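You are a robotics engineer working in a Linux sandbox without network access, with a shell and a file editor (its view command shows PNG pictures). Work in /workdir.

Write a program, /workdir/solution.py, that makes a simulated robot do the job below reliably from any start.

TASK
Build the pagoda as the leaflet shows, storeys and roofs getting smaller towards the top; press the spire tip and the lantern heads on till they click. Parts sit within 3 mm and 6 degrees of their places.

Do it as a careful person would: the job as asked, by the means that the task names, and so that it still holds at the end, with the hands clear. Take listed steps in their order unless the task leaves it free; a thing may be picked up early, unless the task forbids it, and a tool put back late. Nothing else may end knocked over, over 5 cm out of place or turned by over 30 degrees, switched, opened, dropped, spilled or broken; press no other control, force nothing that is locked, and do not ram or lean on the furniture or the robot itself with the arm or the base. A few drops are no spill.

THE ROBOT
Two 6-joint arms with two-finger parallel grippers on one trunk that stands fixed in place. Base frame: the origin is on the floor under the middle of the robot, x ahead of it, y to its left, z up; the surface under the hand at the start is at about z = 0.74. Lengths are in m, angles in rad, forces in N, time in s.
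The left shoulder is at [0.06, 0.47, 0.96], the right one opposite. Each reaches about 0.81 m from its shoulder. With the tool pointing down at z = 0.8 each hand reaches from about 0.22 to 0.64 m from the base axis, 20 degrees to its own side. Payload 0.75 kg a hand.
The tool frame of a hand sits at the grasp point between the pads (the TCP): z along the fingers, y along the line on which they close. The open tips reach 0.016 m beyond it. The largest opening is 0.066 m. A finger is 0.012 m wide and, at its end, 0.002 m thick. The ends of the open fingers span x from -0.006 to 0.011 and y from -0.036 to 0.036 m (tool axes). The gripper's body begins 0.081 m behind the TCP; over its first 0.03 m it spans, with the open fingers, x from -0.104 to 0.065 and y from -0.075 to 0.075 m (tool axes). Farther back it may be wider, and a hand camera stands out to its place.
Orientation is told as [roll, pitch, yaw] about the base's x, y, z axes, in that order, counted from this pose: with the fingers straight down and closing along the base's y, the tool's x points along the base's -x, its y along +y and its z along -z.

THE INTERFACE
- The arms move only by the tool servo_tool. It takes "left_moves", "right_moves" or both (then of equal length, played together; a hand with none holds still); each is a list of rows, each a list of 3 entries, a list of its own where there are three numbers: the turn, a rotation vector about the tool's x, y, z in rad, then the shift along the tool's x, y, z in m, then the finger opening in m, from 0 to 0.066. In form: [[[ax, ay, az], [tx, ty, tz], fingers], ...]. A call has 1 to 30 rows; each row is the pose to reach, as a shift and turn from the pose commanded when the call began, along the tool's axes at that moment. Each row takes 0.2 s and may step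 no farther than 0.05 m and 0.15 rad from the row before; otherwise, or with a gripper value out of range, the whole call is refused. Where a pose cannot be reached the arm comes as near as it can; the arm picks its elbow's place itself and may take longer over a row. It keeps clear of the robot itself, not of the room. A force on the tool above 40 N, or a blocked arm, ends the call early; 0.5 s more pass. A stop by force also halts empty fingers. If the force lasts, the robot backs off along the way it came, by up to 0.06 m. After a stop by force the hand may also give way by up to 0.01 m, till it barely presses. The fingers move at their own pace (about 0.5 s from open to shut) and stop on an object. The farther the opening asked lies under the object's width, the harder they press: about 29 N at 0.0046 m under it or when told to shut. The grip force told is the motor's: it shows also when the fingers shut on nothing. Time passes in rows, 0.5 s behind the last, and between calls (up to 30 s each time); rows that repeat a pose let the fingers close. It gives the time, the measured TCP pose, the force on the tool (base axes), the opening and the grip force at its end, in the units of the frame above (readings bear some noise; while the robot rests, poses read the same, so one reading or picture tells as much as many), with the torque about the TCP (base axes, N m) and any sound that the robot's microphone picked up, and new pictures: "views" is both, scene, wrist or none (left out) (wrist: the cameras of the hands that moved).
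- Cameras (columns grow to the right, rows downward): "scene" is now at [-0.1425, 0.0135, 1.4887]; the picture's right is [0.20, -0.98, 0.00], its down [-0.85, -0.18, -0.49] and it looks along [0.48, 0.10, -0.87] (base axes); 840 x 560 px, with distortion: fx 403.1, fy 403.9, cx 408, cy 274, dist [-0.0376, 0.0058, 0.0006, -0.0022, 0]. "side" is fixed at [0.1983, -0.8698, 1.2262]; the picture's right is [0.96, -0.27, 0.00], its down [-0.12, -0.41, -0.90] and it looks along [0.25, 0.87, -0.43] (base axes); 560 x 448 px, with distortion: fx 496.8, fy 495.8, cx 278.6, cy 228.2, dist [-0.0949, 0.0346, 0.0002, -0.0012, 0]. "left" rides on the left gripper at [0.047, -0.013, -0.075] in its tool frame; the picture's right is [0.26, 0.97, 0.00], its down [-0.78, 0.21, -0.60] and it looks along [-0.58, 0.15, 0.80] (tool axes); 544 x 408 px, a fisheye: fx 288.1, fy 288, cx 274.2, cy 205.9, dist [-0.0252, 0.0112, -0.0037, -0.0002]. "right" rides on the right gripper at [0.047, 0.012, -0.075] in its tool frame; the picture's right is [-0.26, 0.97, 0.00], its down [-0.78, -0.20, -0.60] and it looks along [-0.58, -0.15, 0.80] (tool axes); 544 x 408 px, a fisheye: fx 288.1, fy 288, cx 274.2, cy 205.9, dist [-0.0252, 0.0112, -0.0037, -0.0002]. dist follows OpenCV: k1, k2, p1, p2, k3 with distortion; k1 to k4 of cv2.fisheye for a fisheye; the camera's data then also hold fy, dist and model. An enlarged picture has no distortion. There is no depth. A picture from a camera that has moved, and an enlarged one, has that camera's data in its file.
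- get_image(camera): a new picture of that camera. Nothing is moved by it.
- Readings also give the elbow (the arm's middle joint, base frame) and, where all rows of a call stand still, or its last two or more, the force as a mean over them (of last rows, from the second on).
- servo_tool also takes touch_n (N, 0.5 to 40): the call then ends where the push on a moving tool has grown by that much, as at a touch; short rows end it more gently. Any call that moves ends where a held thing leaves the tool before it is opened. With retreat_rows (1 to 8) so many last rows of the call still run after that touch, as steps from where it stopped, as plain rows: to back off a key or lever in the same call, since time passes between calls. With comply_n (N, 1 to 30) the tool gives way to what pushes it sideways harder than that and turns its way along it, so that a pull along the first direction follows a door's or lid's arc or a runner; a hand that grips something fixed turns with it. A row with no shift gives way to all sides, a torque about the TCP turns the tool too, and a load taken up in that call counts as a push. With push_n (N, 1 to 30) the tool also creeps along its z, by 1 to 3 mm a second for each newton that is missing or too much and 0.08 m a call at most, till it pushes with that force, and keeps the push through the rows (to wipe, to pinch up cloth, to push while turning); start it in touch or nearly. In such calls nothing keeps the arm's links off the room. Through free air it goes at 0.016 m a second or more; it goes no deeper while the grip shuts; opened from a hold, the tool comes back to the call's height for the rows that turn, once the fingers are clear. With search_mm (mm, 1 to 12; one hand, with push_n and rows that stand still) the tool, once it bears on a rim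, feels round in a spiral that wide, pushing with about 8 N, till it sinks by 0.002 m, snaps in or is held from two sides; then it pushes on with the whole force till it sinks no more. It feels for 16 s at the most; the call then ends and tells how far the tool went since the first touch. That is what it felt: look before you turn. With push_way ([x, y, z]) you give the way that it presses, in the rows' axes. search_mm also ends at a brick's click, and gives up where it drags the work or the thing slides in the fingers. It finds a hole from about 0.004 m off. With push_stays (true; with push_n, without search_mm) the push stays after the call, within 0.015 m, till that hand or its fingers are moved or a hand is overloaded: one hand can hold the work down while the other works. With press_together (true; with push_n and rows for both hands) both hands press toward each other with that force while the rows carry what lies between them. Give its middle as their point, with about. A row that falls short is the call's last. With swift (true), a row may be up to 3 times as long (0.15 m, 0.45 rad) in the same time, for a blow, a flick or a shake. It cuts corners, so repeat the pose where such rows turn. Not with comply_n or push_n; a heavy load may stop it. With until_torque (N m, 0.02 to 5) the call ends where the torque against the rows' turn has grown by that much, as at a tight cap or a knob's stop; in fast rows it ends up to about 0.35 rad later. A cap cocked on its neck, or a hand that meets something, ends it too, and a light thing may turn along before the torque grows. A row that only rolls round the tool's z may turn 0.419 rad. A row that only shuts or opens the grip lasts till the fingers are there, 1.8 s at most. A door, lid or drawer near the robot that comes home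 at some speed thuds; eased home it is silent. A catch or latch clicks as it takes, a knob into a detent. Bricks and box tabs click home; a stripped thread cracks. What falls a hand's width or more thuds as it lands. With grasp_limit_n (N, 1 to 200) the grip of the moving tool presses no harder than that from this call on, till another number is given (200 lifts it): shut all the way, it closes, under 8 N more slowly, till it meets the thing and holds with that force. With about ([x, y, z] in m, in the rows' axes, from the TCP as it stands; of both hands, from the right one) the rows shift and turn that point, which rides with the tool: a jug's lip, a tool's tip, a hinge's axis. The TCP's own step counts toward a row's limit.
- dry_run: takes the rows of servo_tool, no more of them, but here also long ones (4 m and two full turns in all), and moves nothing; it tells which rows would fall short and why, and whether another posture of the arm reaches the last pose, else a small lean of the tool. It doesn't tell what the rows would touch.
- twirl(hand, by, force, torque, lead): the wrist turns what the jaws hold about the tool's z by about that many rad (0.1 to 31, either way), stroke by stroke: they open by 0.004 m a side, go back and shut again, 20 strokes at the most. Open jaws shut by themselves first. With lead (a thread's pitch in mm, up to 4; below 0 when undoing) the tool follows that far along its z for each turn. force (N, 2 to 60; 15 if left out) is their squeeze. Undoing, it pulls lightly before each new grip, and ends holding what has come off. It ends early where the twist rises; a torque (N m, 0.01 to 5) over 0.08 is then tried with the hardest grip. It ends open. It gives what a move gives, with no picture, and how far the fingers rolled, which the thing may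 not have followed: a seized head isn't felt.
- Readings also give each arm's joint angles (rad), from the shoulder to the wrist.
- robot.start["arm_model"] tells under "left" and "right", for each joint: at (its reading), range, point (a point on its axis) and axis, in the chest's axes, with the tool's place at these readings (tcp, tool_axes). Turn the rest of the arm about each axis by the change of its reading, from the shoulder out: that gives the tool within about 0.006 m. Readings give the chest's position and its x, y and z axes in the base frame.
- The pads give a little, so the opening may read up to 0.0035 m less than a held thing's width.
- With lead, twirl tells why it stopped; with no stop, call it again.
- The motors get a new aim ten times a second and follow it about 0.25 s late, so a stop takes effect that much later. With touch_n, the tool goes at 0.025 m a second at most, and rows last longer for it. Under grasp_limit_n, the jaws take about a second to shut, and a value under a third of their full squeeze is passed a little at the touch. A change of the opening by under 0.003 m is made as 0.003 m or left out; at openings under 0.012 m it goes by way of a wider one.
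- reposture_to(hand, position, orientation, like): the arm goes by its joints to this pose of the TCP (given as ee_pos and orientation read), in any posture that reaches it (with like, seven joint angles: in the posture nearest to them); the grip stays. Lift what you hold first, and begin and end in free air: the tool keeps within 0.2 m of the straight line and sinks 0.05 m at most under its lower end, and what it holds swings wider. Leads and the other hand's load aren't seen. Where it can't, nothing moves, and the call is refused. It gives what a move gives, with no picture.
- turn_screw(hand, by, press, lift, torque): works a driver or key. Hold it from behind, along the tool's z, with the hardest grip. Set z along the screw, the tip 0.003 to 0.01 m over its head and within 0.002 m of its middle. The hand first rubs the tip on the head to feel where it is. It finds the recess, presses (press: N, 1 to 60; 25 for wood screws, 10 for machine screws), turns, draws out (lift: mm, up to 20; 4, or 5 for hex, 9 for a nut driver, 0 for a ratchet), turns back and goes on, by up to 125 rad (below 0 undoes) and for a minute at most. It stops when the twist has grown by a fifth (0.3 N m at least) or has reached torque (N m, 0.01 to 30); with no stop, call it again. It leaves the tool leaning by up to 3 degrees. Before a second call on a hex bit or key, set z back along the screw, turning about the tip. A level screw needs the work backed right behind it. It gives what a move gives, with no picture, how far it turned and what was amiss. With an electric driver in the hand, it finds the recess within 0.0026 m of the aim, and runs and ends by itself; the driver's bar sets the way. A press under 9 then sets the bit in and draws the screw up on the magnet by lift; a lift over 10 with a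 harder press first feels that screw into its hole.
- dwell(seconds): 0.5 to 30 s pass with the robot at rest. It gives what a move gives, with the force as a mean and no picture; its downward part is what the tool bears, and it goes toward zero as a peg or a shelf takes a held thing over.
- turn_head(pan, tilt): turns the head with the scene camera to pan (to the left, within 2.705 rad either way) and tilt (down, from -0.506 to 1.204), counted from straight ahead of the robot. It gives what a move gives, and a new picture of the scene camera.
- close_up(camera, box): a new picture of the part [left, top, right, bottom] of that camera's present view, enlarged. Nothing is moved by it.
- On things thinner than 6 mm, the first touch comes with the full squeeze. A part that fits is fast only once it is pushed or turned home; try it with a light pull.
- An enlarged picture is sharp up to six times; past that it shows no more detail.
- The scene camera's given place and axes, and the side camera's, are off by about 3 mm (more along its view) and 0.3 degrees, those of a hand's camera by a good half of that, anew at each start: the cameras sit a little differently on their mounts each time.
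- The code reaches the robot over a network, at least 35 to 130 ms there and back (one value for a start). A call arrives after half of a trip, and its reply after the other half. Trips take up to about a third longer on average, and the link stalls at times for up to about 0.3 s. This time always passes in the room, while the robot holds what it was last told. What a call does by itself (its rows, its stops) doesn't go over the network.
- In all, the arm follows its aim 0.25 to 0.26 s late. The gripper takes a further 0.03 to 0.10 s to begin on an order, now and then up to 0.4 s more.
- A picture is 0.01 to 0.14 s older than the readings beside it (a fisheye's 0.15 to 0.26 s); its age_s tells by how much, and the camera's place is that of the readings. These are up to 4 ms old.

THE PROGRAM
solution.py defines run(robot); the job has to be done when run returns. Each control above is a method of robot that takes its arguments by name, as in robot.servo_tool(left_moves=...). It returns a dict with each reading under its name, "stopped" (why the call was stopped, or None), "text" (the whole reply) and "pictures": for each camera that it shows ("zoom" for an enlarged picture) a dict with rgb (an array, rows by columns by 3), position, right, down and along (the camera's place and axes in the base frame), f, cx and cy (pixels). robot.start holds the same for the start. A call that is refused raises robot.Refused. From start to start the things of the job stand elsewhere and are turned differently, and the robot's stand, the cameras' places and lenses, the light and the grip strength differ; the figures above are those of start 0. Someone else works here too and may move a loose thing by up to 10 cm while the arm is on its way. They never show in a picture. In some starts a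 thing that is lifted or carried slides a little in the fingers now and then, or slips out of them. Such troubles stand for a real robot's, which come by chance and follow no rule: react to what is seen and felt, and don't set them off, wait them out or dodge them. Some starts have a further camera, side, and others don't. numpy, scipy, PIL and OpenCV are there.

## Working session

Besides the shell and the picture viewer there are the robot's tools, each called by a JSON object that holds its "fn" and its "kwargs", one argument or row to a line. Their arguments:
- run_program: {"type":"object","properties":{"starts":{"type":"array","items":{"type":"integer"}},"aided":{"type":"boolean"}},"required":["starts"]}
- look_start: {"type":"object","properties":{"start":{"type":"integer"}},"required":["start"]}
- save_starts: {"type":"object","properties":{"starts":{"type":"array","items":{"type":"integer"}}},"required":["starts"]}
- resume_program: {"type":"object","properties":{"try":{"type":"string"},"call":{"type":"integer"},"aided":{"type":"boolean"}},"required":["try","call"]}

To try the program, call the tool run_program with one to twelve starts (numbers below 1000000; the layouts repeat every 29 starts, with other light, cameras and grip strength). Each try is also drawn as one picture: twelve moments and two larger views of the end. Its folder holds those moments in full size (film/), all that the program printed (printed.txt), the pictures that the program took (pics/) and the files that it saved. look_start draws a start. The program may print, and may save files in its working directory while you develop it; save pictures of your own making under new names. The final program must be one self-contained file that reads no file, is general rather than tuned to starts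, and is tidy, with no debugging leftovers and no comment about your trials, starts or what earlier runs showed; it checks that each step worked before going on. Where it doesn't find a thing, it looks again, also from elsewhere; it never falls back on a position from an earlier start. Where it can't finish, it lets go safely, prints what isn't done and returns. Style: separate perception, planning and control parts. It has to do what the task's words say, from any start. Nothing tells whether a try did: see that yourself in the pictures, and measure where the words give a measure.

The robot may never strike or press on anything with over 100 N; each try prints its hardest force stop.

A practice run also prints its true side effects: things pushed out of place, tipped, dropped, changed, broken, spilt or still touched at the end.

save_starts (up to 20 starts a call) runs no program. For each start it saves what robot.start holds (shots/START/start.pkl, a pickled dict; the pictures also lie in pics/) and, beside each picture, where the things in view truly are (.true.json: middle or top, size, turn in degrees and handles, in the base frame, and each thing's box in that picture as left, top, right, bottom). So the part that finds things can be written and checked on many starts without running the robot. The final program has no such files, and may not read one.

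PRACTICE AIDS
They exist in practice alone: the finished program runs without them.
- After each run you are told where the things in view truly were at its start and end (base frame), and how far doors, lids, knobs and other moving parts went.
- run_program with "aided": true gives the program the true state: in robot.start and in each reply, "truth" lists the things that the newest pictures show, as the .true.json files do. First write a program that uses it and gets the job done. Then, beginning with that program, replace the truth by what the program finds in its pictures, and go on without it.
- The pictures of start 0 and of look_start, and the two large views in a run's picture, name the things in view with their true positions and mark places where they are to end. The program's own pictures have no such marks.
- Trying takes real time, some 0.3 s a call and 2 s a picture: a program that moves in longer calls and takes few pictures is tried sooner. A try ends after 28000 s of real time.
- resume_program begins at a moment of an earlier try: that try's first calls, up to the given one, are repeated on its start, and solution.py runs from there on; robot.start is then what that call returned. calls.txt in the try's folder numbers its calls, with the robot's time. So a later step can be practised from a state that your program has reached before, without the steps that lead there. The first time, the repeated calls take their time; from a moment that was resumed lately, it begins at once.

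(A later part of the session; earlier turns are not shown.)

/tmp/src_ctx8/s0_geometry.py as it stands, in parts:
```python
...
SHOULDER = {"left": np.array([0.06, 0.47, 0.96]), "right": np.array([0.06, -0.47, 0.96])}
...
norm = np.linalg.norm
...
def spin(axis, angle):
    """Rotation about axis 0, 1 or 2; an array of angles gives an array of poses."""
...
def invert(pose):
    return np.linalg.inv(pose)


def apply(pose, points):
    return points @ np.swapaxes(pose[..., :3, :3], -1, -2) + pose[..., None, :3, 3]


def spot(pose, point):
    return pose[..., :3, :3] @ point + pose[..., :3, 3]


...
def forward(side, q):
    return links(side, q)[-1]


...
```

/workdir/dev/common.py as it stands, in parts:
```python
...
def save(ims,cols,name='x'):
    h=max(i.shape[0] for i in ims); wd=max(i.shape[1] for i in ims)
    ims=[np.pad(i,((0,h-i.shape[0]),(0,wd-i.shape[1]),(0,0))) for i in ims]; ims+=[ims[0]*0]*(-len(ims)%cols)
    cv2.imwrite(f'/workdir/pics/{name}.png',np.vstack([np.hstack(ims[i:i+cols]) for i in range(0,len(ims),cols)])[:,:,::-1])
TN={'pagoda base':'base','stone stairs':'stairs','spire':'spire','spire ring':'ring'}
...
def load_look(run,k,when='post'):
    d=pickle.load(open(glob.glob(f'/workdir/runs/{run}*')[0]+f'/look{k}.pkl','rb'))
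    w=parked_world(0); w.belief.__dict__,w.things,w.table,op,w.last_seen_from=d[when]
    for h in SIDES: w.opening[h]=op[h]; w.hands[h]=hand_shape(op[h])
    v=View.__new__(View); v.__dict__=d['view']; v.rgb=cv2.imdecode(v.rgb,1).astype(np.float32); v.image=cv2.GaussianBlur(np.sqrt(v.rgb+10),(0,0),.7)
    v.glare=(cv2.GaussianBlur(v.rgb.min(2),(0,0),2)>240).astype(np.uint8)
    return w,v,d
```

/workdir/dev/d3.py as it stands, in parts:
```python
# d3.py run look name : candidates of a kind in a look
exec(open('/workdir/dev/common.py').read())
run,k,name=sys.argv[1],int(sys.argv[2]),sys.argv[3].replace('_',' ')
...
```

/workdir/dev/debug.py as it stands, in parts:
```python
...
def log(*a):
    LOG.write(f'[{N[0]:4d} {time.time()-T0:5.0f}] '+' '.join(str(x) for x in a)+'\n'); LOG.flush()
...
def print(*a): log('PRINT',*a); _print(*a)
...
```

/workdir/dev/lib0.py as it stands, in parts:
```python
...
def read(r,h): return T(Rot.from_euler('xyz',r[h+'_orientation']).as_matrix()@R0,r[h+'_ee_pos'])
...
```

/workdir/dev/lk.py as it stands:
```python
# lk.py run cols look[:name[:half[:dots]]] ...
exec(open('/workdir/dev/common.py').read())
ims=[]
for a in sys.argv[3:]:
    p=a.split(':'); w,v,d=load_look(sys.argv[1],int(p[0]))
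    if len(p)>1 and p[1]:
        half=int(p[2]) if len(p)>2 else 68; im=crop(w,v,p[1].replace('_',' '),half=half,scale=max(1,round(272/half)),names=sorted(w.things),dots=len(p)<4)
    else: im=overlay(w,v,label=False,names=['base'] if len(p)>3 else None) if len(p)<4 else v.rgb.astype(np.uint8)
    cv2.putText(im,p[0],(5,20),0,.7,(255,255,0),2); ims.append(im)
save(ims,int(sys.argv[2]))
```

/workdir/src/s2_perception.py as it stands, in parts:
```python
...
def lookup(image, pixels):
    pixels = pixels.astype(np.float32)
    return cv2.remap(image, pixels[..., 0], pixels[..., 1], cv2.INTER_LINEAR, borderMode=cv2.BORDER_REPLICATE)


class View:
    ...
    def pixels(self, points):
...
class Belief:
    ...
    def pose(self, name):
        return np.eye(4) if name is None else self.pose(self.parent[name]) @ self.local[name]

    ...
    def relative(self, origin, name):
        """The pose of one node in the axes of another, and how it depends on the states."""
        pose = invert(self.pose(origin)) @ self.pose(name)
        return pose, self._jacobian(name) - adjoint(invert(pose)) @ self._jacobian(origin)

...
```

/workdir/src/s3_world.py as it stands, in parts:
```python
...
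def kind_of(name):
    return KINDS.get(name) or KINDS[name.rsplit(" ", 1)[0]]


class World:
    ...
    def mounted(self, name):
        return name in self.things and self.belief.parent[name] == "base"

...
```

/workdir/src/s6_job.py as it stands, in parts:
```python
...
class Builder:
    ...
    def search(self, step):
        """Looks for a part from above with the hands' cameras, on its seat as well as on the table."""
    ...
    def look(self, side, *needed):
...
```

View /workdir/pics/x.png

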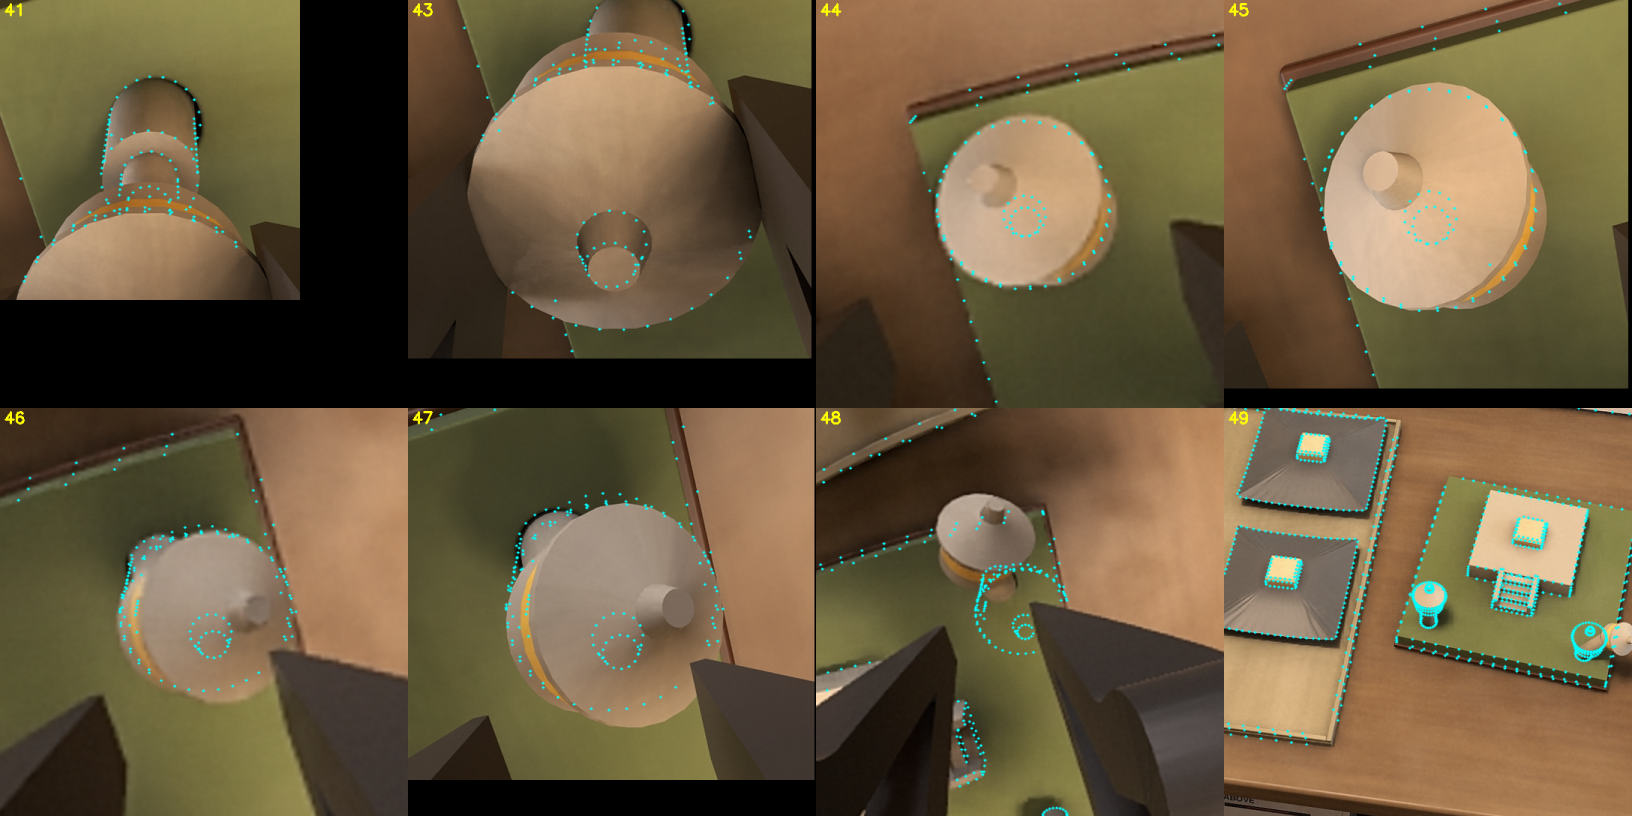

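```bash
cd /workdir; awk '/PICK storey 1/{f=1} f' runs/030_start0/log.txt | grep -vE "approach" | cut -c1-170 | head -24; echo; grep -vE "approach" runs/030_start9/log.txt | cut -c1-200 | head -64
```

```text
[ 255   605] PICK storey 1 right [ 551. -318.  769.] lean15 o66 q[ 0.2   0.78  1.39  0.32  0.94 -1.55]
[ 258   613]   look47 right f288 0.8s x1: parts tray 0.77/168/1.9/s2, storey 1 0.96/105/0.4/s1, tip 0.76/94/0.9/s2, storey 4 0.96/100/0.7/s2, storey 2 0.74/110/0.2/s0, sp
[ 260   618]   look48 right f288 0.7s x1: parts tray 0.80/168/0.7/s9, storey 1 0.97/105/0.4/s5, storey 4 0.95/100/0.3/s1, tip 0.80/64/1.1/s2, storey 2 0.75/108/0.1/s0, st
[ 268   627]   grasp w-1.1 [1.3 1.2 1.3 -0.3 0.2 -0.1]
[ 269   630] MOUNT storey 1 right [379.  31. 792.] lean15 o66 q[ 0.99  0.88  1.1   0.07  0.91 -0.25]
[ 270   634] REPLY stopped in row 9 (right hand): the held thing left the tool; the commanded pose is now the measured one ['stopped in row 9 (right hand): the held thing
[ 270   634] PRINT Trouble: the right arm was stopped: stopped in row 9 (right hand): the held thing left the tool; the commanded pose is now the measured one.
[ 270   634] RECOVER
[ 281   654]   look49 scene f1506 0.6s x1: parts tray 0.84/500/0.1/s1, base 0.81/316/0.9/s1, roof tray 0.89/181/0.2/s0, roof 5 0.86/164/0.5/s0, storey 2 0.89/144/0.1/s0, 
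[ 281   654]   look50 scene f1506 0.5s x1: parts tray 0.84/500/0.1/s1, base 0.81/315/0.9/s1, roof tray 0.89/181/0.2/s0, roof 5 0.86/164/0.5/s0, storey 2 0.89/144/0.1/s0, 
[ 281   666] SURVEY missing ['storey 1'] 12s
[ 281   666] SEARCH storey 1
[ 284   685]   look51 right f288 0.4s x1: parts tray 0.65/188/1.1/s1, storey 4 0.63/138/0.4/s1, storey 2 0.83/123/0.6/s2, head 1 0.72/132/0.4/s1, spire 0.82/53/3.3/s1, ri
[ 286   707]   look52 right f288 0.4s x1: base 0.78/177/1.1/s3, head 1 0.78/113/0.8/s3, storey 2 0.87/113/0.3/s1, storey 4 0.66/138/0.3/s0, stairs 0.64/87/0.2/s1, parts t
[ 288   725]   look53 right f288 0.2s x1: storey 5 0.85/132/1.7/s2, parts tray 0.66/70/0.6/s1, storey 3 0.82/61/0.8/s2, leaflet 0.93/41/0.8/s3  
[ 290   741]   look54 right f288 0.3s x1: storey 5 0.87/102/0.8/s1, parts tray 0.74/22/0.1/s0, roof 1 0.73/81/1.1/s1, leaflet 0.97/34/1.3/s4, roof tray NO  
[ 292   758]   look55 right f288 0.6s x1: parts tray 0.79/402/0.7/s1, ring 1 0.89/113/0.8/s2, storey 2 0.76/144/0.3/s1, ring 3 0.74/80/0.6/s0, head 1 0.58/143/0.6/s1, tip
[ 294   775]   look56 right f288 0.5s x1: base 0.80/272/0.9/s1, storey 2 0.91/144/0.5/s0, head 2 0.59/144/0.3/s1, parts tray 0.59/92/0.2/s0, storey 4 0.66/137/0.1/s0, sta
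[ 296   793]   look57 right f288 0.3s x1: ring 2 0.98/99/1.6/s1, parts tray 0.65/120/1.0/s1, storey 3 0.79/138/0.4/s1, spire 0.71/55/0.6/s3, tip 0.56/50/0.5/s0, ring 3 0.
[ 301   823]   look58 left f288 0.4s x1: base 0.81/168/1.4/s2, head 2 0.54/110/0.7/s1, roof 1 0.91/125/1.6/s3, stairs 0.72/68/0.1/s0, roof 2 0.95/26/0.0/s0, roof tray 0.9
[ 306   856]   look59 right f288 0.2s x1: storey 3 0.87/49/1.1/s1, storey 5 0.81/95/1.3/s2, parts tray 0.90/33/0.2/s0  
[ 311   891]   look60 left f288 0.3s x1: roof 1 0.90/40/1.0/s1, leaflet 0.98/23/2.4/s3, parts tray 0.70/51/0.9/s0  
[ 316   927]   look61 right f288 0.1s x1: leaflet 0.94/14/2.4/s3  
[ 318   948]   look62 right f288 1.3s x4: parts tray 0.72/406/0.8/s1, ring 2 0.73/116/0.1/s0, ring 1 0.65/116/0.2/s0, tip 0.50/73/1.9/s1, spire 0.69/57/5.5/s1, storey 3 0

[  13    38]   look1 scene f1550 0.1s x1: base 0.89/341/1.5/s3, leaflet 1.00/55/2.6/s12  
[  13   106] SURVEY missing [] 28s
[  13   115] PICK stairs right [349. -70. 779.] lean0 o43 q[ 0.95  0.73  1.43 -0.    0.98  0.37]
[  16   151]   look2 right f288 2.6s x4: parts tray 0.75/309/1.9/s3, post 1 0.53/95/1.6/s2, stairs 0.74/87/0.3/s1, ring 3 0.78/81/13.4/s1, post 2 0.44/74/1.6/s5, ring 1 0.98/80/1.5/s2, storey 4 0.80/1
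[  18   157]   look3 right f288 0.5s x1: parts tray 0.76/324/0.4/s4, post 1 0.52/95/0.9/s2, stairs 0.68/83/0.5/s1, ring 1 0.98/76/1.2/s2, ring 3 0.76/113/0.7/s1, post 2 0.50/75/1.4/s1, storey 4 0.85/1
[  20   161]   look4 right f288 0.5s x1: parts tray 0.78/295/0.1/s1, post 1 0.68/95/1.6/s3, ring 3 0.74/116/1.0/s1, stairs 0.70/83/0.3/s1, post 2 0.49/73/1.2/s1, ring 1 0.98/44/0.8/s1, ring 2 0.72/41/
[  27   168]   grasp w-1.2 [0.4 0.1 -0.7 -0.1 0.2 0.5]
[  28   174] PUT_DOWN stairs right [301.  35. 774.] lean0 o43 q[1.13 0.96 0.98 0.   1.2  1.65]
[  30   182]   look5 right f288 0.5s x1: stairs 0.78/74/0.4/s2, base 0.90/57/2.2/s2, ring 2 0.71/116/0.6/s0, storey 3 0.78/138/0.8/s0, parts tray 0.55/112/0.8/s3, storey 1 0.72/128/0.5/s1, storey 4 0.
[  33   187]   lower [0.5 0.6 -7.5]2 [0.4 0.4 -7.5]8 tilt [0.2 -0.0 0.3]
[  37   194]   look6 right f288 0.5s x1: stairs 0.78/84/0.3/s0, base 0.87/57/0.2/s0, ring 2 0.71/116/0.6/s0, parts tray 0.55/159/0.2/s1, storey 3 0.78/138/0.7/s1, storey 4 0.76/118/0.3/s1, storey 1 0.
[  40   204] PICK stairs left [301.  35. 773.] lean0 o43 q[-1.07  0.75  1.42  0.    0.98 -0.54]
[  43   215]   look7 left f288 2.1s x4: base NO, stairs 0.79/83/2.4/s1, parts tray 0.70/103/0.7/s1, storey 4 0.75/138/12.2/s0, storey 3 0.79/78/0.4/s1, storey 1 0.74/126/0.1/s0, roof tray 0.86/32/1.4/
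[  45   220]   look8 left f288 1.2s x4: base NO, stairs 0.77/83/0.4/s2, parts tray 0.68/92/0.0/s0, storey 4 0.71/138/0.5/s2, storey 3 0.79/104/0.2/s0, storey 1 0.73/125/0.2/s0, storey 5 0.57/91/0.1/s0
[  51   225]   grasp w-1.2 [1.9 0.6 0.5 -0.2 0.9 -0.1]
[  52   228] MOUNT stairs left [469. 105. 779.] lean1 o43 q[-0.73  0.91  1.06 -0.01  1.18 -0.66]
[  54   236]   look9 left f288 2.5s x4: base NO, stairs 0.75/73/0.5/s1, storey 3 0.97/49/1.2/s1, parts tray 0.72/22/0.5/s0, storey 1 0.68/43/0.2/s0, roof tray 0.93/36/0.4/s0, roof 2 0.89/30/4.0/s4, ro
[  54   236] PRINT Trouble: the base isn't where it was.
[  54   236] RECOVER
[  63   253]   look10 scene f1557 0.6s x1: parts tray 0.86/429/0.3/s1, storey 3 0.89/138/0.8/s0, storey 1 0.90/133/0.7/s0, storey 2 0.94/144/0.5/s0, head 2 0.74/125/1.8/s0, head 1 0.81/105/5.8/s1, rin
[  63   253] SURVEY missing [] 4s
[  63   253] MOUNT stairs left [469. 105. 779.] lean1 o43 q[-0.73  0.91  1.06 -0.01  1.18 -0.66]
[  65   265]   look11 left f288 2.3s x4: base NO, stairs 0.78/73/3.0/s1, storey 3 0.95/49/0.8/s0, parts tray 0.70/22/0.5/s0, storey 1 0.73/46/0.1/s0, roof tray 0.91/36/0.5/s0, roof 2 0.88/28/0.7/s1, r
[  65   265] PRINT Trouble: the base isn't where it was.
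[  65   265] RECOVER
[  74   281]   look12 scene f1557 0.5s x1: parts tray 0.86/428/0.3/s0, storey 3 0.90/138/0.7/s0, storey 1 0.90/133/0.7/s0, storey 2 0.93/144/0.5/s0, head 2 0.74/125/2.0/s0, head 1 0.81/105/5.7/s1, rin
[  74   282] SURVEY missing [] 4s
[  74   286] PUT_DOWN stairs left [299.  75. 776.] lean0 o56 q[-1.02  0.64  1.61 -0.    0.88 -1.02]
[  76   300]   look13 left f288 1.6s x4: base NO, ring 1 0.82/96/0.7/s0, stairs 0.74/73/0.2/s0, head 1 0.55/146/1.4/s1, parts tray 0.76/51/0.3/s1, roof tray 0.80/28/0.2/s0, leaflet 0.84/17/0.5/s0  
[  80   307]   lower [0.2 -0.7 -10.6]2 [-0.5 0.0 -7.7]5 [-0.5 0.2 -7.7]8 tilt [0.2 0.1 0.4]
[  84   314]   look14 left f288 1.2s x4: base NO, ring 1 0.79/104/0.8/s0, stairs 0.71/83/0.6/s0, head 1 0.53/146/0.9/s0, parts tray 0.78/90/0.3/s1, roof tray 0.78/37/0.2/s0, storey 4 0.56/37/0.2/s0, l
[  84   314] RECOVER
[  94   330]   look15 scene f1557 0.6s x1: parts tray 0.89/512/0.3/s0, base 0.90/338/0.5/s0, roof tray 0.93/243/0.6/s1, roof 5 0.85/160/0.0/s0, roof 2 0.94/139/1.3/s1, roof 4 0.89/139/1.7/s1, storey 3
[  94   330] SURVEY missing [] 4s
[  94   330] PICK stairs left [302.  75. 773.] lean0 o56 q[-1.02  0.65  1.6   0.    0.89 -1.02]
[  97   341]   look16 left f288 0.4s x1: base 0.82/239/1.8/s1, ring 1 0.78/104/1.0/s1, stairs 0.77/84/0.1/s0, head 1 0.54/146/0.8/s1, parts tray 0.76/93/0.0/s0, roof tray 0.78/37/0.2/s0, storey 4 0.53
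[  99   344]   look17 left f288 0.4s x1: base 0.82/258/0.3/s1, stairs 0.79/83/0.2/s1, head 1 0.42/98/0.4/s2, ring 1 0.77/40/0.1/s0, parts tray 0.85/47/0.1/s0, roof tray 0.67/31/0.1/s0, storey 4 NO, le
[ 105   351]   grasp w-1.2 [-0.5 -0.4 -0.6 -0.0 0.1 0.0]
[ 106   362] PUT_DOWN stairs left [348.  83. 774.] lean0 o56 q[-0.93  0.7   1.49 -0.    0.94 -0.93]
[ 108   374]   look18 left f288 0.4s x1: base 0.75/164/0.5/s2, stairs 0.66/74/0.2/s0, head 1 0.59/104/0.2/s0, parts tray 0.66/22/0.0/s0, roof tray 0.74/28/0.1/s0, roof 2 0.85/27/0.1/s0, leaflet 0.99/1
[ 112   379]   lower [0.5 0.5 -9.4]1 [0.4 -0.7 -7.9]7 [-0.0 -0.0 -7.7]10 tilt [0.1 -0.0 -0.0]
[ 116   385]   look19 left f288 0.4s x1: base 0.78/225/0.1/s0, stairs 0.79/83/0.4/s0, head 1 0.61/102/0.5/s3, parts tray 0.67/26/0.0/s0, roof tray 0.73/32/0.1/s0, roof 2 0.82/26/0.1/s0, leaflet 0.98/2
[ 116   385] PICK stairs left [348.  83. 773.] lean0 o56 q[-0.93  0.7   1.5   0.    0.94 -0.93]
[ 118   388]   look20 left f288 0.3s x1: base 0.80/225/0.2/s1, stairs 0.76/83/0.2/s1, head 1 0.58/104/0.4/s0, parts tray 0.66/26/0.0/s0, roof tray 0.76/32/0.1/s0, roof 2 0.81/26/0.1/s0, leaflet 0.98/2
[ 120   391]   look21 left f288 0.3s x1: base 0.81/217/0.1/s0, stairs 0.76/83/0.1/s0, parts tray 0.65/24/0.0/s0, head 1 NO, roof tray 0.67/25/0.2/s0, roof 2 0.77/14/0.1/s0, leaflet 0.91/22/0.2/s0  
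[ 128   398]   grasp w-1.2 [-1.2 -0.6 -0.7 0.4 -0.4 -0.1]
[ 129   408] PUT_DOWN stairs left [349.  84. 774.] lean0 o56 q[-0.93  0.7   1.5   0.01  0.94 -1.2 ]
[ 131   418]   look22 left f288 0.3s x1: base 0.79/152/0.8/s5, stairs 0.78/73/0.6/s1, head 1 0.44/144/0.4/s0, parts tray 0.61/24/0.3/s1, roof tray 0.80/57/0.1/s0, roof 1 0.77/21/0.5/s1, leaflet 0.97/1
[ 135   423]   lower [0.1 1.0 -10.1]2 [-1.4 1.1 -7.9]3 [-2.4 2.3 -7.9]9 tilt [0.6 0.6 0.2]
[ 139   429]   look23 left f288 0.4s x1: base 0.82/240/0.8/s11, stairs 0.81/83/0.4/s0, head 1 0.42/137/0.5/s1, parts tray 0.71/20/0.1/s0, roof tray 0.79/67/0.4/s3, roof 1 0.76/81/0.6/s2, leaflet 0.97/
[ 139   429] PICK stairs left [350.  82. 773.] lean0 o56 q[-0.93  0.71  1.49  0.    0.94 -1.19]
[ 141   432]   look24 left f288 0.3s x1: base 0.79/242/0.7/s12, stairs 0.85/83/0.4/s3, head 1 0.41/118/0.7/s3, roof tray 0.73/73/0.4/s3, parts tray 0.66/20/0.1/s0, roof 1 0.71/90/0.4/s2, leaflet 0.98/
[ 143   434]   look25 left f288 0.3s x1: base 0.81/240/0.2/s1, stairs 0.79/83/0.3/s3, head 1 NO, roof tray 0.79/59/0.1/s0, parts tray 0.68/18/0.0/s0, roof 1 0.74/80/0.2/s0, leaflet 0.98/17/0.0/s0  
[ 149   441]   grasp w-1.2 [-0.2 -0.0 -0.1 0.0 0.2 -0.1]
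[ 150   451] PUT_DOWN stairs left [348.  83. 773.] lean0 o56 q[-0.93  0.71  1.5  -0.    0.94 -0.93]
[ 152   462]   look26 left f288 0.3s x1: base 0.80/139/0.4/s1, stairs 0.74/74/0.3/s0, head 1 0.59/104/0.6/s2, parts tray 0.69/21/0.0/s0, roof tray 0.81/28/0.1/s0, roof 2 0.86/27/0.1/s0, leaflet 0.98/1
[ 156   467]   lower [-0.5 0.2 -11.3]1 [-0.6 0.3 -8.1]3 [-0.9 0.6 -7.8]7 tilt [0.1 0.1 -0.0]
[ 160   474]   look27 left f288 0.3s x1: base 0.80/224/0.1/s0, stairs 0.80/83/0.3/s0, head 1 0.63/87/0.4/s1, parts tray 0.66/26/0.1/s0, roof tray 0.73/30/0.1/s0, roof 2 0.86/25/0.1/s0, leaflet 0.98/21
[ 160   474] PICK stairs left [348.  82. 773.] lean0 o56 q[-0.93  0.71  1.49  0.    0.94 -0.93]
[ 162   477]   look28 left f288 0.3s x1: base 0.80/225/0.1/s0, stairs 0.79/83/0.1/s0, head 1 0.62/97/0.5/s0, parts tray 0.70/26/0.1/s0, roof tray 0.76/32/0.0/s0, roof 2 0.81/26/0.1/s0, leaflet 0.98/21
[ 164   479]   look29 left f288 0.3s x1: base 0.79/216/0.1/s0, stairs 0.78/83/0.2/s1, parts tray 0.71/25/0.1/s0, roof tray 0.73/24/0.1/s0, head 1 0.43/27/0.2/s0, roof 2 0.84/16/0.1/s0, leaflet 0.90/22
[ 172   487]   grasp w-1.2 [-1.3 1.2 -0.3 -0.2 0.1 -0.2]
[ 173   499] PUT_DOWN stairs left [349.  83. 773.] lean0 o56 q[-0.93  0.71  1.49 -0.    0.94 -0.93]
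[ 175   509]   look30 left f288 0.4s x1: base 0.73/159/0.3/s2, stairs 0.73/73/0.6/s2, head 1 0.65/93/0.3/s0, parts tray 0.71/22/0.0/s0, roof tray 0.75/28/0.1/s0, roof 2 0.89/27/0.1/s0, leaflet 0.99/13
```

```bash
cd /workdir; grep -E "look1[025] " runs/030_start9/log.txt | grep -o "base [^,]*"; python dev/lk.py 030_start9 3 10:base:300 12:base:300 15:base:300; cp pics/x.png pics/x1.png; python dev/lk.py 030_start0 3 50:storey_4:90 51:storey_4:136 52:storey_4:136; python - <<'E'
import cv2,numpy as np
a,b=[cv2.imread(f'/workdir/pics/{f}.png') for f in ('x1','x')]
a=cv2.resize(a,(1500,500),interpolation=cv2.INTER_AREA); b=cv2.resize(b,(1500,500),interpolation=cv2.INTER_AREA)
cv2.imwrite('/workdir/pics/x.png',np.vstack([a,b]))
E
```

```text
base NO
base NO
base 0.90/338/0.5/s0
```

View /workdir/pics/x.png

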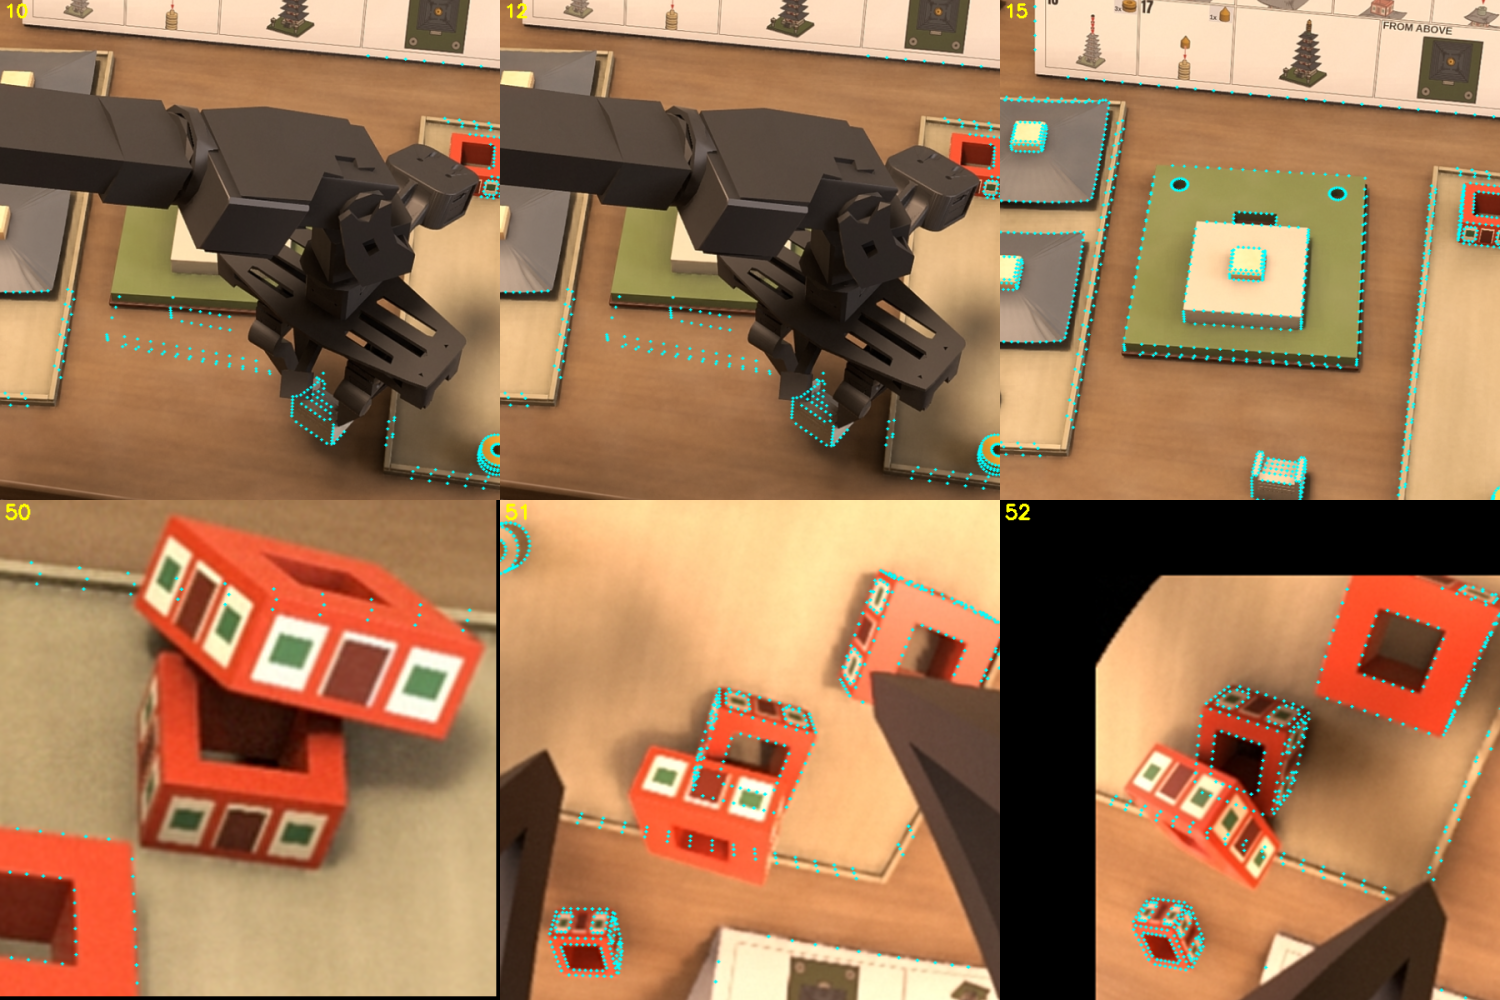

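```bash
cd /workdir; cat > dev/drift.py <<'E'
# drift.py run... : tower offsets from the base axis, belief vs truth (base-frame x,y in mm) at the last look
exec(open('/workdir/dev/common.py').read())
import re
names=[f'{k} {n}' for n in range(1,6) for k in ('storey','roof')]+['spire']
for run in sys.argv[1:]:
    ks=sorted(int(re.findall(r'look(\d+)',f)[0]) for f in glob.glob(f'/workdir/runs/{run}/look*.pkl'))
    w,v,d=load_look(run,ks[-1]); T={}
    for k in ks[::-1][:60]:
        dd=pickle.load(open(f'/workdir/runs/{run}/look{k}.pkl','rb'))
        for t in dd['truth'] or (): T.setdefault(TN.get(t['name']),t)
        if all(n in T for n in names+['base']): break
    b=T['base']; B=w.pose('base')
    yaw=np.arctan2(B[1,0],B[0,0]); yt=np.radians(b['yaw']); yt+=np.round((yaw-yt)/(np.pi/2))*np.pi/2
    axis=np.array(b['centre'])[:2]+spot(spin(2,yt),np.array([0,.025,0]))[:2]; ax=spot(B,np.array([0,.025,0]))[:2]
    print(run,'radial from left',((axis-SHOULDER['left'][:2])/norm(axis-SHOULDER['left'][:2])).round(2),'base tilt belief',B[:2,2]*1e3)
    f=lambda x:'%4.1f,%4.1f'%tuple(x*1e3)
    print('  true  ',' | '.join(f(np.array(T[n]['centre'])[:2]-axis) for n in names if n in T and w.mounted(n)))
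    print('  belief',' | '.join(f(spot(B[:3,:3][None][0:1].repeat(1,0)[0:1][0] @ np.eye(3) @ np.eye(3,4),np.zeros(3))[:2]*0+(B[:3,:3]@np.r_[(w.belief.local[n][:2,3]-[0,.025]),0])[:2]) for n in names if n in T and w.mounted(n)))
    print('  yaw   ',' | '.join('%9.1f'%((T[n]['yaw']-b['yaw']+45)%90-45) for n in names[:-1] if n in T and w.mounted(n)))
E
python dev/drift.py 030_start4 030_start6 030_start7 030_start10 030_start11 030_start13; grep -E "MOUNT (storey|roof)" runs/030_start6/log.txt | cut -c13-70
```

```text
030_start4 radial from left [ 0.76 -0.65] base tilt belief [-1.885 -0.418]
  true    0.0, 0.0 |  1.0,-1.0 |  1.0,-1.0 |  1.0,-1.0 |  1.0,-1.0 |  1.0,-2.0 |  1.0,-2.0 |  2.0,-2.0 |  2.0,-2.0 |  2.0,-2.0 |  2.0,-3.0
  belief  0.3,-0.2 |  0.2,-0.4 |  0.4,-0.5 |  0.9,-0.9 |  0.9,-0.9 |  0.7,-1.5 |  0.7,-1.5 |  1.1,-1.7 |  1.3,-1.8 |  1.2,-1.9 |  0.9,-1.6
  yaw          0.0 |       0.0 |       0.0 |       0.0 |       0.0 |       0.0 |       0.0 |       0.0 |       0.0 |       0.0
030_start6 radial from left [ 0.75 -0.67] base tilt belief [0.084 1.515]
  true    1.1, 0.4 |  1.1, 0.4 |  1.1,-0.6 |  2.1,-0.6 |  2.1,-0.6 |  2.1,-0.6 |  3.1,-0.6 |  3.1,-1.6 |  3.1,-1.6 |  3.1,-1.6 |  4.1,-0.6
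  belief  0.4,-0.2 |  0.6,-0.4 |  1.0,-0.7 |  1.2,-0.9 |  1.6,-1.1 |  1.8,-1.3 |  1.9,-1.3 |  1.7,-1.7 |  2.0,-1.9 |  2.3,-1.9 |  2.1,-1.6
  yaw          0.0 |       0.0 |       0.0 |       0.0 |       0.0 |       0.0 |       0.0 |       0.0 |       0.0 |       0.0
030_start7 radial from left [ 0.76 -0.65] base tilt belief [ 0.141 -0.06 ]
  true    0.1,-0.3 |  0.1,-0.3 |  1.1,-1.3 |  1.1,-1.3 |  1.1,-1.3 |  2.1,-2.3 |  2.1,-2.3 |  2.1,-2.3 |  2.1,-2.3 |  3.1,-2.3 |  3.1,-3.3
  belief  0.1, 0.1 |  0.6,-0.1 |  0.9,-0.2 |  1.1,-0.6 |  1.3,-1.0 |  1.7,-1.5 |  1.9,-1.2 |  2.3,-1.3 |  2.3,-1.3 |  2.6,-2.1 |  2.9,-2.0
  yaw          0.0 |       0.0 |       0.0 |       0.0 |       0.0 |       0.0 |       0.0 |       0.0 |       0.0 |       0.0
030_start10 radial from left [ 0.75 -0.67] base tilt belief [ 2.985 -0.061]
  true   -0.1, 0.5 | -0.1,-0.5 | -0.1,-0.5 | -0.1,-0.5 | -0.1,-0.5 | -0.1,-0.5 | -0.1,-0.5 | -0.1,-0.5 | -0.1,-1.5 | -0.1,-1.5 | -0.1,-1.5
  belief -0.2,-0.4 | -0.2,-0.8 | -0.3,-0.9 | -0.6,-1.0 | -0.4,-0.9 | -0.3,-1.1 | -0.1,-1.3 |  0.1,-1.4 |  1.5,-1.7 |  0.5,-2.2 |  8.5,-3.1
  yaw          0.0 |       0.0 |       0.0 |       0.0 |       0.0 |       0.0 |       0.0 |       0.0 |       0.0 |       0.0
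030_start11 radial from left [ 0.66 -0.75] base tilt belief [0.97  1.422]
  true    0.5, 1.2 |  1.5, 1.2 |  1.5, 1.2 |  1.5, 1.2 |  2.5, 2.2 |  2.5, 2.2 |  2.5, 2.2 |  3.5, 2.2 |  3.5, 2.2 |  3.5, 2.2 |  3.5, 2.2
  belief  0.2, 0.1 |  0.4, 0.2 |  0.9, 0.2 |  1.4, 0.1 |  1.7, 0.4 |  2.0, 0.4 |  2.5, 0.6 |  2.9, 0.7 |  3.2, 0.5 |  3.5, 0.9 |  3.6, 0.7
  yaw          0.0 |       0.0 |       0.0 |       0.0 |       0.0 |       0.0 |       0.0 |       0.0 |       0.0 |       0.0
030_start13 radial from left [ 0.67 -0.74] base tilt belief [0.494 1.95 ]
  true    0.1, 0.6 |  1.1, 0.6 |  1.1, 1.6 |  1.1, 1.6 |  1.1, 1.6 |  1.1, 1.6 |  2.1, 1.6 |  2.1, 1.6 |  2.1, 2.6 |  3.1, 2.6 |  2.1, 2.6
  belief -0.0, 0.4 |  0.1, 0.6 |  0.8, 0.6 |  1.1, 0.7 |  1.4, 0.8 |  1.9, 0.7 |  1.7, 0.7 |  1.9, 1.2 |  2.2, 1.4 |  2.4, 1.5 |  2.4, 1.6
  yaw          0.0 |       0.0 |       0.0 |       0.0 |       0.0 |       0.0 |       0.0 |       0.0 |       0.0 |       0.0
 MOUNT storey 1 left [441. 126. 793.] lean15 o66 q[-0.82  
 MOUNT roof 1 left [449. 127. 827.] lean0 o35 q[-0.72  0.7
 MOUNT storey 2 left [442. 126. 830.] lean30 o62 q[-0.9   
 MOUNT roof 2 left [448. 127. 866.] lean1 o35 q[-0.72  0.6
 MOUNT storey 3 left [439. 126. 868.] lean15 o57 q[-0.82  
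 MOUNT roof 3 left [445. 125. 906.] lean15 o35 q[-0.66  0.
 MOUNT storey 4 left [446. 126. 907.] lean15 o52 q[-0.66  
 MOUNT roof 4 left [449. 126. 939.] lean0 o35 q[-0.73  0.6
 MOUNT storey 5 left [451. 126. 945.] lean0 o47 q[-0.72  0
 MOUNT roof 5 left [440. 125. 978.] lean15 o35 q[-0.82  0.
```

```bash
cd /workdir; for r in 030_start9 030_start10 029_start14 029_start18 029_start27 029_start5 023_start12; do echo $r; grep -vE "look|approach|lower|grasp" runs/$r/log.txt | grep -B1 -A4 "REPLY.*left the tool" | grep -v "Trouble: the .* arm was" | cut -c1-125 | head -7; done; python - <<'E'
exec(open('/workdir/dev/common.py').read())
for r in (0,4,6,7,9,10,11,13):
    w,v,d=load_look(f'030_start{r}',3); print(r,w.table.ravel(),w.pose('base')[:2,3])
E
```

```text
030_start9
[1824  4358] PUT_DOWN stairs left [347.  85. 773.] lean0 o56 q[-0.93  0.7   1.51 -0.    0.93 -0.93]
[1827  4372] REPLY stopped in row 6 (left hand): the held thing left the tool; the commanded pose is now the measured one ['s
[1827  4372] RECOVER
[1830  4388] REPLY None ['heard: thud']
[1831  4393] REPLY None ['heard: thud, thud']
030_start10
[ 338   772] REPLY None ['heard: snap']
[ 344   784] REPLY stopped (left hand): the held thing left the tool; the commanded pose is now the measured one ['stopped (l
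[ 344   784]   press w5.7 [-0.6 1.1 7.5]1 [0.9 -0.8 7.6]-1 [0.3 0.2 7.8]-1 [0.5 0.2 7.7]1 [-0.4 0.5 7.4]2 [-0.1 -0.1 6.4]4 [-
[ 349   794]   seat head 2 [-2.7 -2.2 -0.6] tilt 7.6 truth err None
[ 349   794] PRINT Trouble: the head 2 leans.
[ 349   794] RECOVER
029_start14
[ 230   669] PRESS head 2
[ 239   680] REPLY stopped in row 5 (left hand): the held thing left the tool; the commanded pose is now the measured one ['s
[ 243   689] REPLY None ['heard: snap']
[ 251   703]   press w7.0 [-0.2 0.4 6.2]6 [1.1 -0.4 6.1]9 [-0.3 0.2 4.5]11 [-0.8 2.2 2.2]13* [-0.2 0.7 2.0]12* [-0.6 1.1 1.2]
[ 256   711]   seat head 2 [-0.6 -0.9 -0.4] tilt 1.7 truth err None
[ 256   712] PICK storey 4 left [553.   3. 768.] lean45 o52 q[-0.61  1.14  0.85 -0.85  0.73  1.32] skew 10
029_start18
[ 220   599] REPLY None ['heard: snap']
[ 222   603] REPLY stopped (left hand): the held thing left the tool; the commanded pose is now the measured one ['stopped (l
[ 227   612]   press w7.4 [0.1 1.7 7.5]0 [-0.0 1.0 7.4]0 [-1.0 0.2 7.4]1 [-0.3 -1.0 6.5]5 [-1.2 1.3 6.3]7 [0.0 -0.8 6.0]8 [-0
[ 232   620]   seat head 2 [0.2 1.1 -0.4] tilt 1.3 truth err None
[ 234   630] PICK storey 4 right [ 667. -158.  759.] lean30 o65 q[0.44 1.17 0.71 0.18 0.76 2.8 ] skew 10
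[ 251   656] PUT_DOWN storey 4 right [360. -48. 763.] lean29 o65 q[0.79 1.02 0.98 0.43 1.42 0.93]
029_start27
[ 275   732] PRESS head 2
[ 298   770] REPLY stopped (left hand): the held thing left the tool; the commanded pose is now the measured one ['stopped (l
[ 306   784]   press w7.2 [1.8 -0.3 0.8]-1* [0.6 -0.2 0.9]0* [0.6 -0.5 0.9]1* [-0.8 0.3 0.8]2* [-0.2 -0.7 0.1]7* [-1.5 1.3 0.
[ 311   792]   seat head 2 [-2.5 0.1 -1.2] tilt 5.6 truth err None
[ 311   792] PRINT Trouble: the head 2 leans.
[ 311   792] RECOVER
029_start5
[ 160   466]   press w6.7 [1.0 -0.6 5.1]-2 [-0.2 0.2 5.0]0 [0.0 0.1 5.0]1 [-1.0 1.5 4.4]4 [-0.8 1.5 4.3]4 [0.4 -0.6 4.4]4 [0.
[ 161   468] REPLY stopped (left hand): the held thing left the tool; the commanded pose is now the measured one ['stopped (l
[ 165   476]   seat head 1 [0.9 0.4 -0.3] tilt 1.7 truth err None
[ 167   487] PICK head 2 right [ 472. -194.  769.] lean15 o36 q[ 0.49  0.71  1.54  0.33  0.83 -1.42]
[ 180   524] RECOVER
[ 188   544] SURVEY missing [] 10s
023_start12
[1035  2207] PRESS tip
[1045  2229] REPLY stopped in row 5 (left hand): the held thing left the tool; the commanded pose is now the measured one ['s
[1057  2290]   press w8.0 [0.2 -0.7 4.9]1* [-0.6 -1.3 3.0]2* [-1.1 -0.9 2.4]4* [-0.5 -1.3 1.3]8* [-0.9 -1.0 0.8]10* [-1.5 -0.
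[1062  2305]   seat tip [0.9 -0.2 -1.3] tilt 2.4 truth err None
[1062  2305] RECOVER
[1072  2321] SURVEY missing ['post 1'] 5s
0 [ 0.25  -0.645  0.995  0.665] [0.405 0.018]
4 [ 0.24  -0.52   0.995  0.765] [0.432 0.127]
6 [ 0.24  -0.525  0.995  0.775] [0.421 0.122]
7 [ 0.225 -0.485  0.995  0.805] [0.368 0.179]
9 [ 0.24  -0.525  0.995  0.77 ] [0.437 0.106]
10 [ 0.22  -0.47   0.995  0.825] [0.371 0.18 ]
11 [ 0.24  -0.58   0.995  0.725] [0.411 0.083]
13 [ 0.24  -0.61   0.995  0.685] [0.453 0.016]
```

```bash
cd /workdir; grep -vE "approach|lower|grasp" runs/030_start9/log.txt | grep -B3 -A16 "REPLY.*left the tool" | cut -c1-150 | head -24; python - <<'E'
exec(open('/workdir/dev/common.py').read())
C=pickle.load(open('/workdir/runs/030_start9/calls.pkl','rb'))
for c in C:
    if 1820<=c['n']<=1834: print(c['n'],c['side'],c['rows'],(forward(c['side'],c['q'])[:3,3]*1e3).round(),'w%.1f'%(c['w']*1e3),c['F'],round(c['t'],1))
for k in range(395,410):
    try: d=pickle.load(open(f'/workdir/runs/030_start9/look{k}.pkl','rb'))
    except: continue
    print(k,d['n'],[(t['centre'],t['tilt']) for t in d['truth'] if 'stairs' in t['name']])
E
```

```text
[1815  4340]   look333 left f288 0.3s x1: base 0.85/205/0.1/s0, stairs 0.81/83/0.1/s0, parts tray 0.67/25/0.0/s0, head 1 0.58/38/0.1/s0, roof tray 0.7
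[1824  4358] PUT_DOWN stairs left [347.  85. 773.] lean0 o56 q[-0.93  0.7   1.51 -0.    0.93 -0.93]
[1826  4369]   look334 left f288 0.3s x1: base 0.78/151/0.3/s1, stairs 0.75/72/0.5/s2, head 1 0.61/95/0.2/s0, parts tray 0.70/21/0.1/s0, roof tray 0.7
[1827  4372] REPLY stopped in row 6 (left hand): the held thing left the tool; the commanded pose is now the measured one ['stopped in row 6 (left han
[1827  4372] PRINT Trouble: the left arm was stopped: stopped in row 6 (left hand): the held thing left the tool; the commanded pose is now the measur
[1827  4372] RECOVER
[1830  4388] REPLY None ['heard: thud']
[1831  4393] REPLY None ['heard: thud, thud']
[1838  4399]   look335 scene f1557 0.6s x1: parts tray 0.88/512/0.4/s1, base 0.90/338/0.3/s5, roof tray 0.93/243/0.4/s1, roof 5 0.85/160/0.0/s0, roof 
[1838  4414] SURVEY missing [] 16s
[1838  4415] PICK stairs right [557. -21. 778.] lean45 o56 q[ 0.58  1.08  0.93  0.87  0.73 -1.36] skew -10
[1841  4439]   look336 right f288 1.9s x4: storey 4 0.92/128/2.2/s4, base 0.72/136/0.3/s1, stairs NO, parts tray 0.92/48/1.2/s1, roof 1 0.55/94/0.7/s1
[1841  4439] PRINT Trouble: the stairs isn't where it was.
[1841  4439] RECOVER
[1851  4456]   look337 scene f1557 0.6s x1: parts tray 0.88/512/0.4/s1, base 0.90/338/0.2/s3, roof tray 0.93/243/0.3/s1, roof 5 0.85/161/1.4/s0, roof 
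[1851  4479] SURVEY missing ['stairs'] 24s
[1851  4479] SEARCH stairs
[1854  4507]   look338 left f288 0.4s x1: base 0.88/201/0.7/s1, parts tray 0.73/197/0.5/s1, storey 4 0.80/138/0.7/s0, storey 1 0.93/79/0.4/s0, ring 2 
[1856  4554]   look339 left f288 0.3s x1: storey 4 0.94/138/1.0/s1, parts tray 0.82/84/0.2/s0, storey 1 0.88/69/0.3/s0, leaflet 0.94/43/0.8/s2, storey
[1861  4603]   look340 right f288 0.4s x1: storey 3 0.83/138/0.8/s1, parts tray 0.69/200/0.3/s1, storey 1 0.88/132/0.4/s1, ring 2 0.96/70/0.2/s0, stor
1820 left 0 [349.  79. 784.] w55.8 [-0.1, -0.2, 2.3] 2872.6
1821 left 0 [348.  80. 774.] w55.8 [-0.7, 0.0, 1.5] 2873.3
1822 left 0 [347.  80. 773.] w55.8 [-1.3, 1.4, -1.0] 2874.1
1823 left 10 [348.  79. 773.] w30.8 [1.5, -2.8, -0.3] 2877.1
1824 left 8 [348.  79. 810.] w30.8 [-0.6, 0.6, -3.8] 2879.3
1825 left 4 [348.  80. 810.] w30.8 [4.7, -6.5, -2.8] 2887.4
1827 left 7 [348.  80. 782.] w0.0 [1.2, -2.7, 3.2] 2889.7
1828 left 0 [348.  80. 782.] w0.0 [-0.2, 0.1, 1.7] 2890.6
1829 left 2 [348.  78. 785.] w18.8 [0.0, -0.4, -0.3] 2896.4
1830 left 24 [460. 597. 986.] w32.0 [5.4, 1.8, -0.3] 2901.8
1831 left 21 [ 101.  780. 1106.] w32.0 [1.6, 5.5, 3.4] 2906.6
1832 right 0 [  98. -780. 1113.] w42.7 [0.4, -3.9, 0.5] 2907.4
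395 2069 [([-0.297, 2.083, 0.012], 90)]
396 2085 [([-0.297, 2.083, 0.012], 90)]
397 2086 [([-0.297, 2.083, 0.012], 90)]
398 2088 [([-0.297, 2.083, 0.012], 90)]
399 2090 [([-0.297, 2.083, 0.012], 90)]
400 2100 [([-0.297, 2.083, 0.012], 90)]
401 2101 [([-0.297, 2.083, 0.012], 90)]
402 2103 [([-0.297, 2.083, 0.012], 90)]
403 2104 [([-0.297, 2.083, 0.012], 90)]
404 2116 [([-0.297, 2.083, 0.012], 90)]
405 2117 [([-0.297, 2.083, 0.012], 90)]
406 2139 [([-0.297, 2.083, 0.012], 90)]
407 2140 [([-0.297, 2.083, 0.012], 90)]
408 2146 [([-0.297, 2.083, 0.012], 90)]
409 2148 [([-0.297, 2.083, 0.012], 90)]
```

```bash
cd /workdir; rm -rf /tmp/src_ctx9; cp -r src /tmp/src_ctx9; cat > dev/door.py <<'E'
exec(open('/workdir/dev/common.py').read())
import re
ims=[]
for run in ('030_start6','030_start7','030_start11'):
  for name in ('storey 1','storey 3','storey 5'):
    best=(0,None)
    for line in open(f'/workdir/runs/{run}/log.txt'):
        m=re.search(r'look(\d+) scene.*'+name+r' 0\.[89]',line)
        if m: best=(1,int(m[1])); break
    if not best[1]: continue
    w,v,d=load_look(run,best[1]); W=kind_of(name).width
    M=w.belief.relative(v.camera,name)[0]; eye=invert(M)[:3,3]
    q=max(spin(2,np.arange(4)*np.pi/2),key=lambda q:-(invert(q)[:3,:3]@eye)[1])
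    x,z=np.meshgrid(np.linspace(-.5,.5,500)*W,np.linspace(.025,-.001,260))
    P=apply(M@q,np.stack([x,0*x-W/2,z],-1).reshape(-1,3)).reshape(260,500,3)
    im=lookup(v.rgb,v.pixels(P)).clip(0,255).astype(np.uint8).copy()
    for k in range(0,500,50): im[:8,k]=255
    for k in range(10,260,40): im[k,:10]=255
    ims.append(im)
save(ims,3)
E
python dev/door.py
```

```text
(no output)
```

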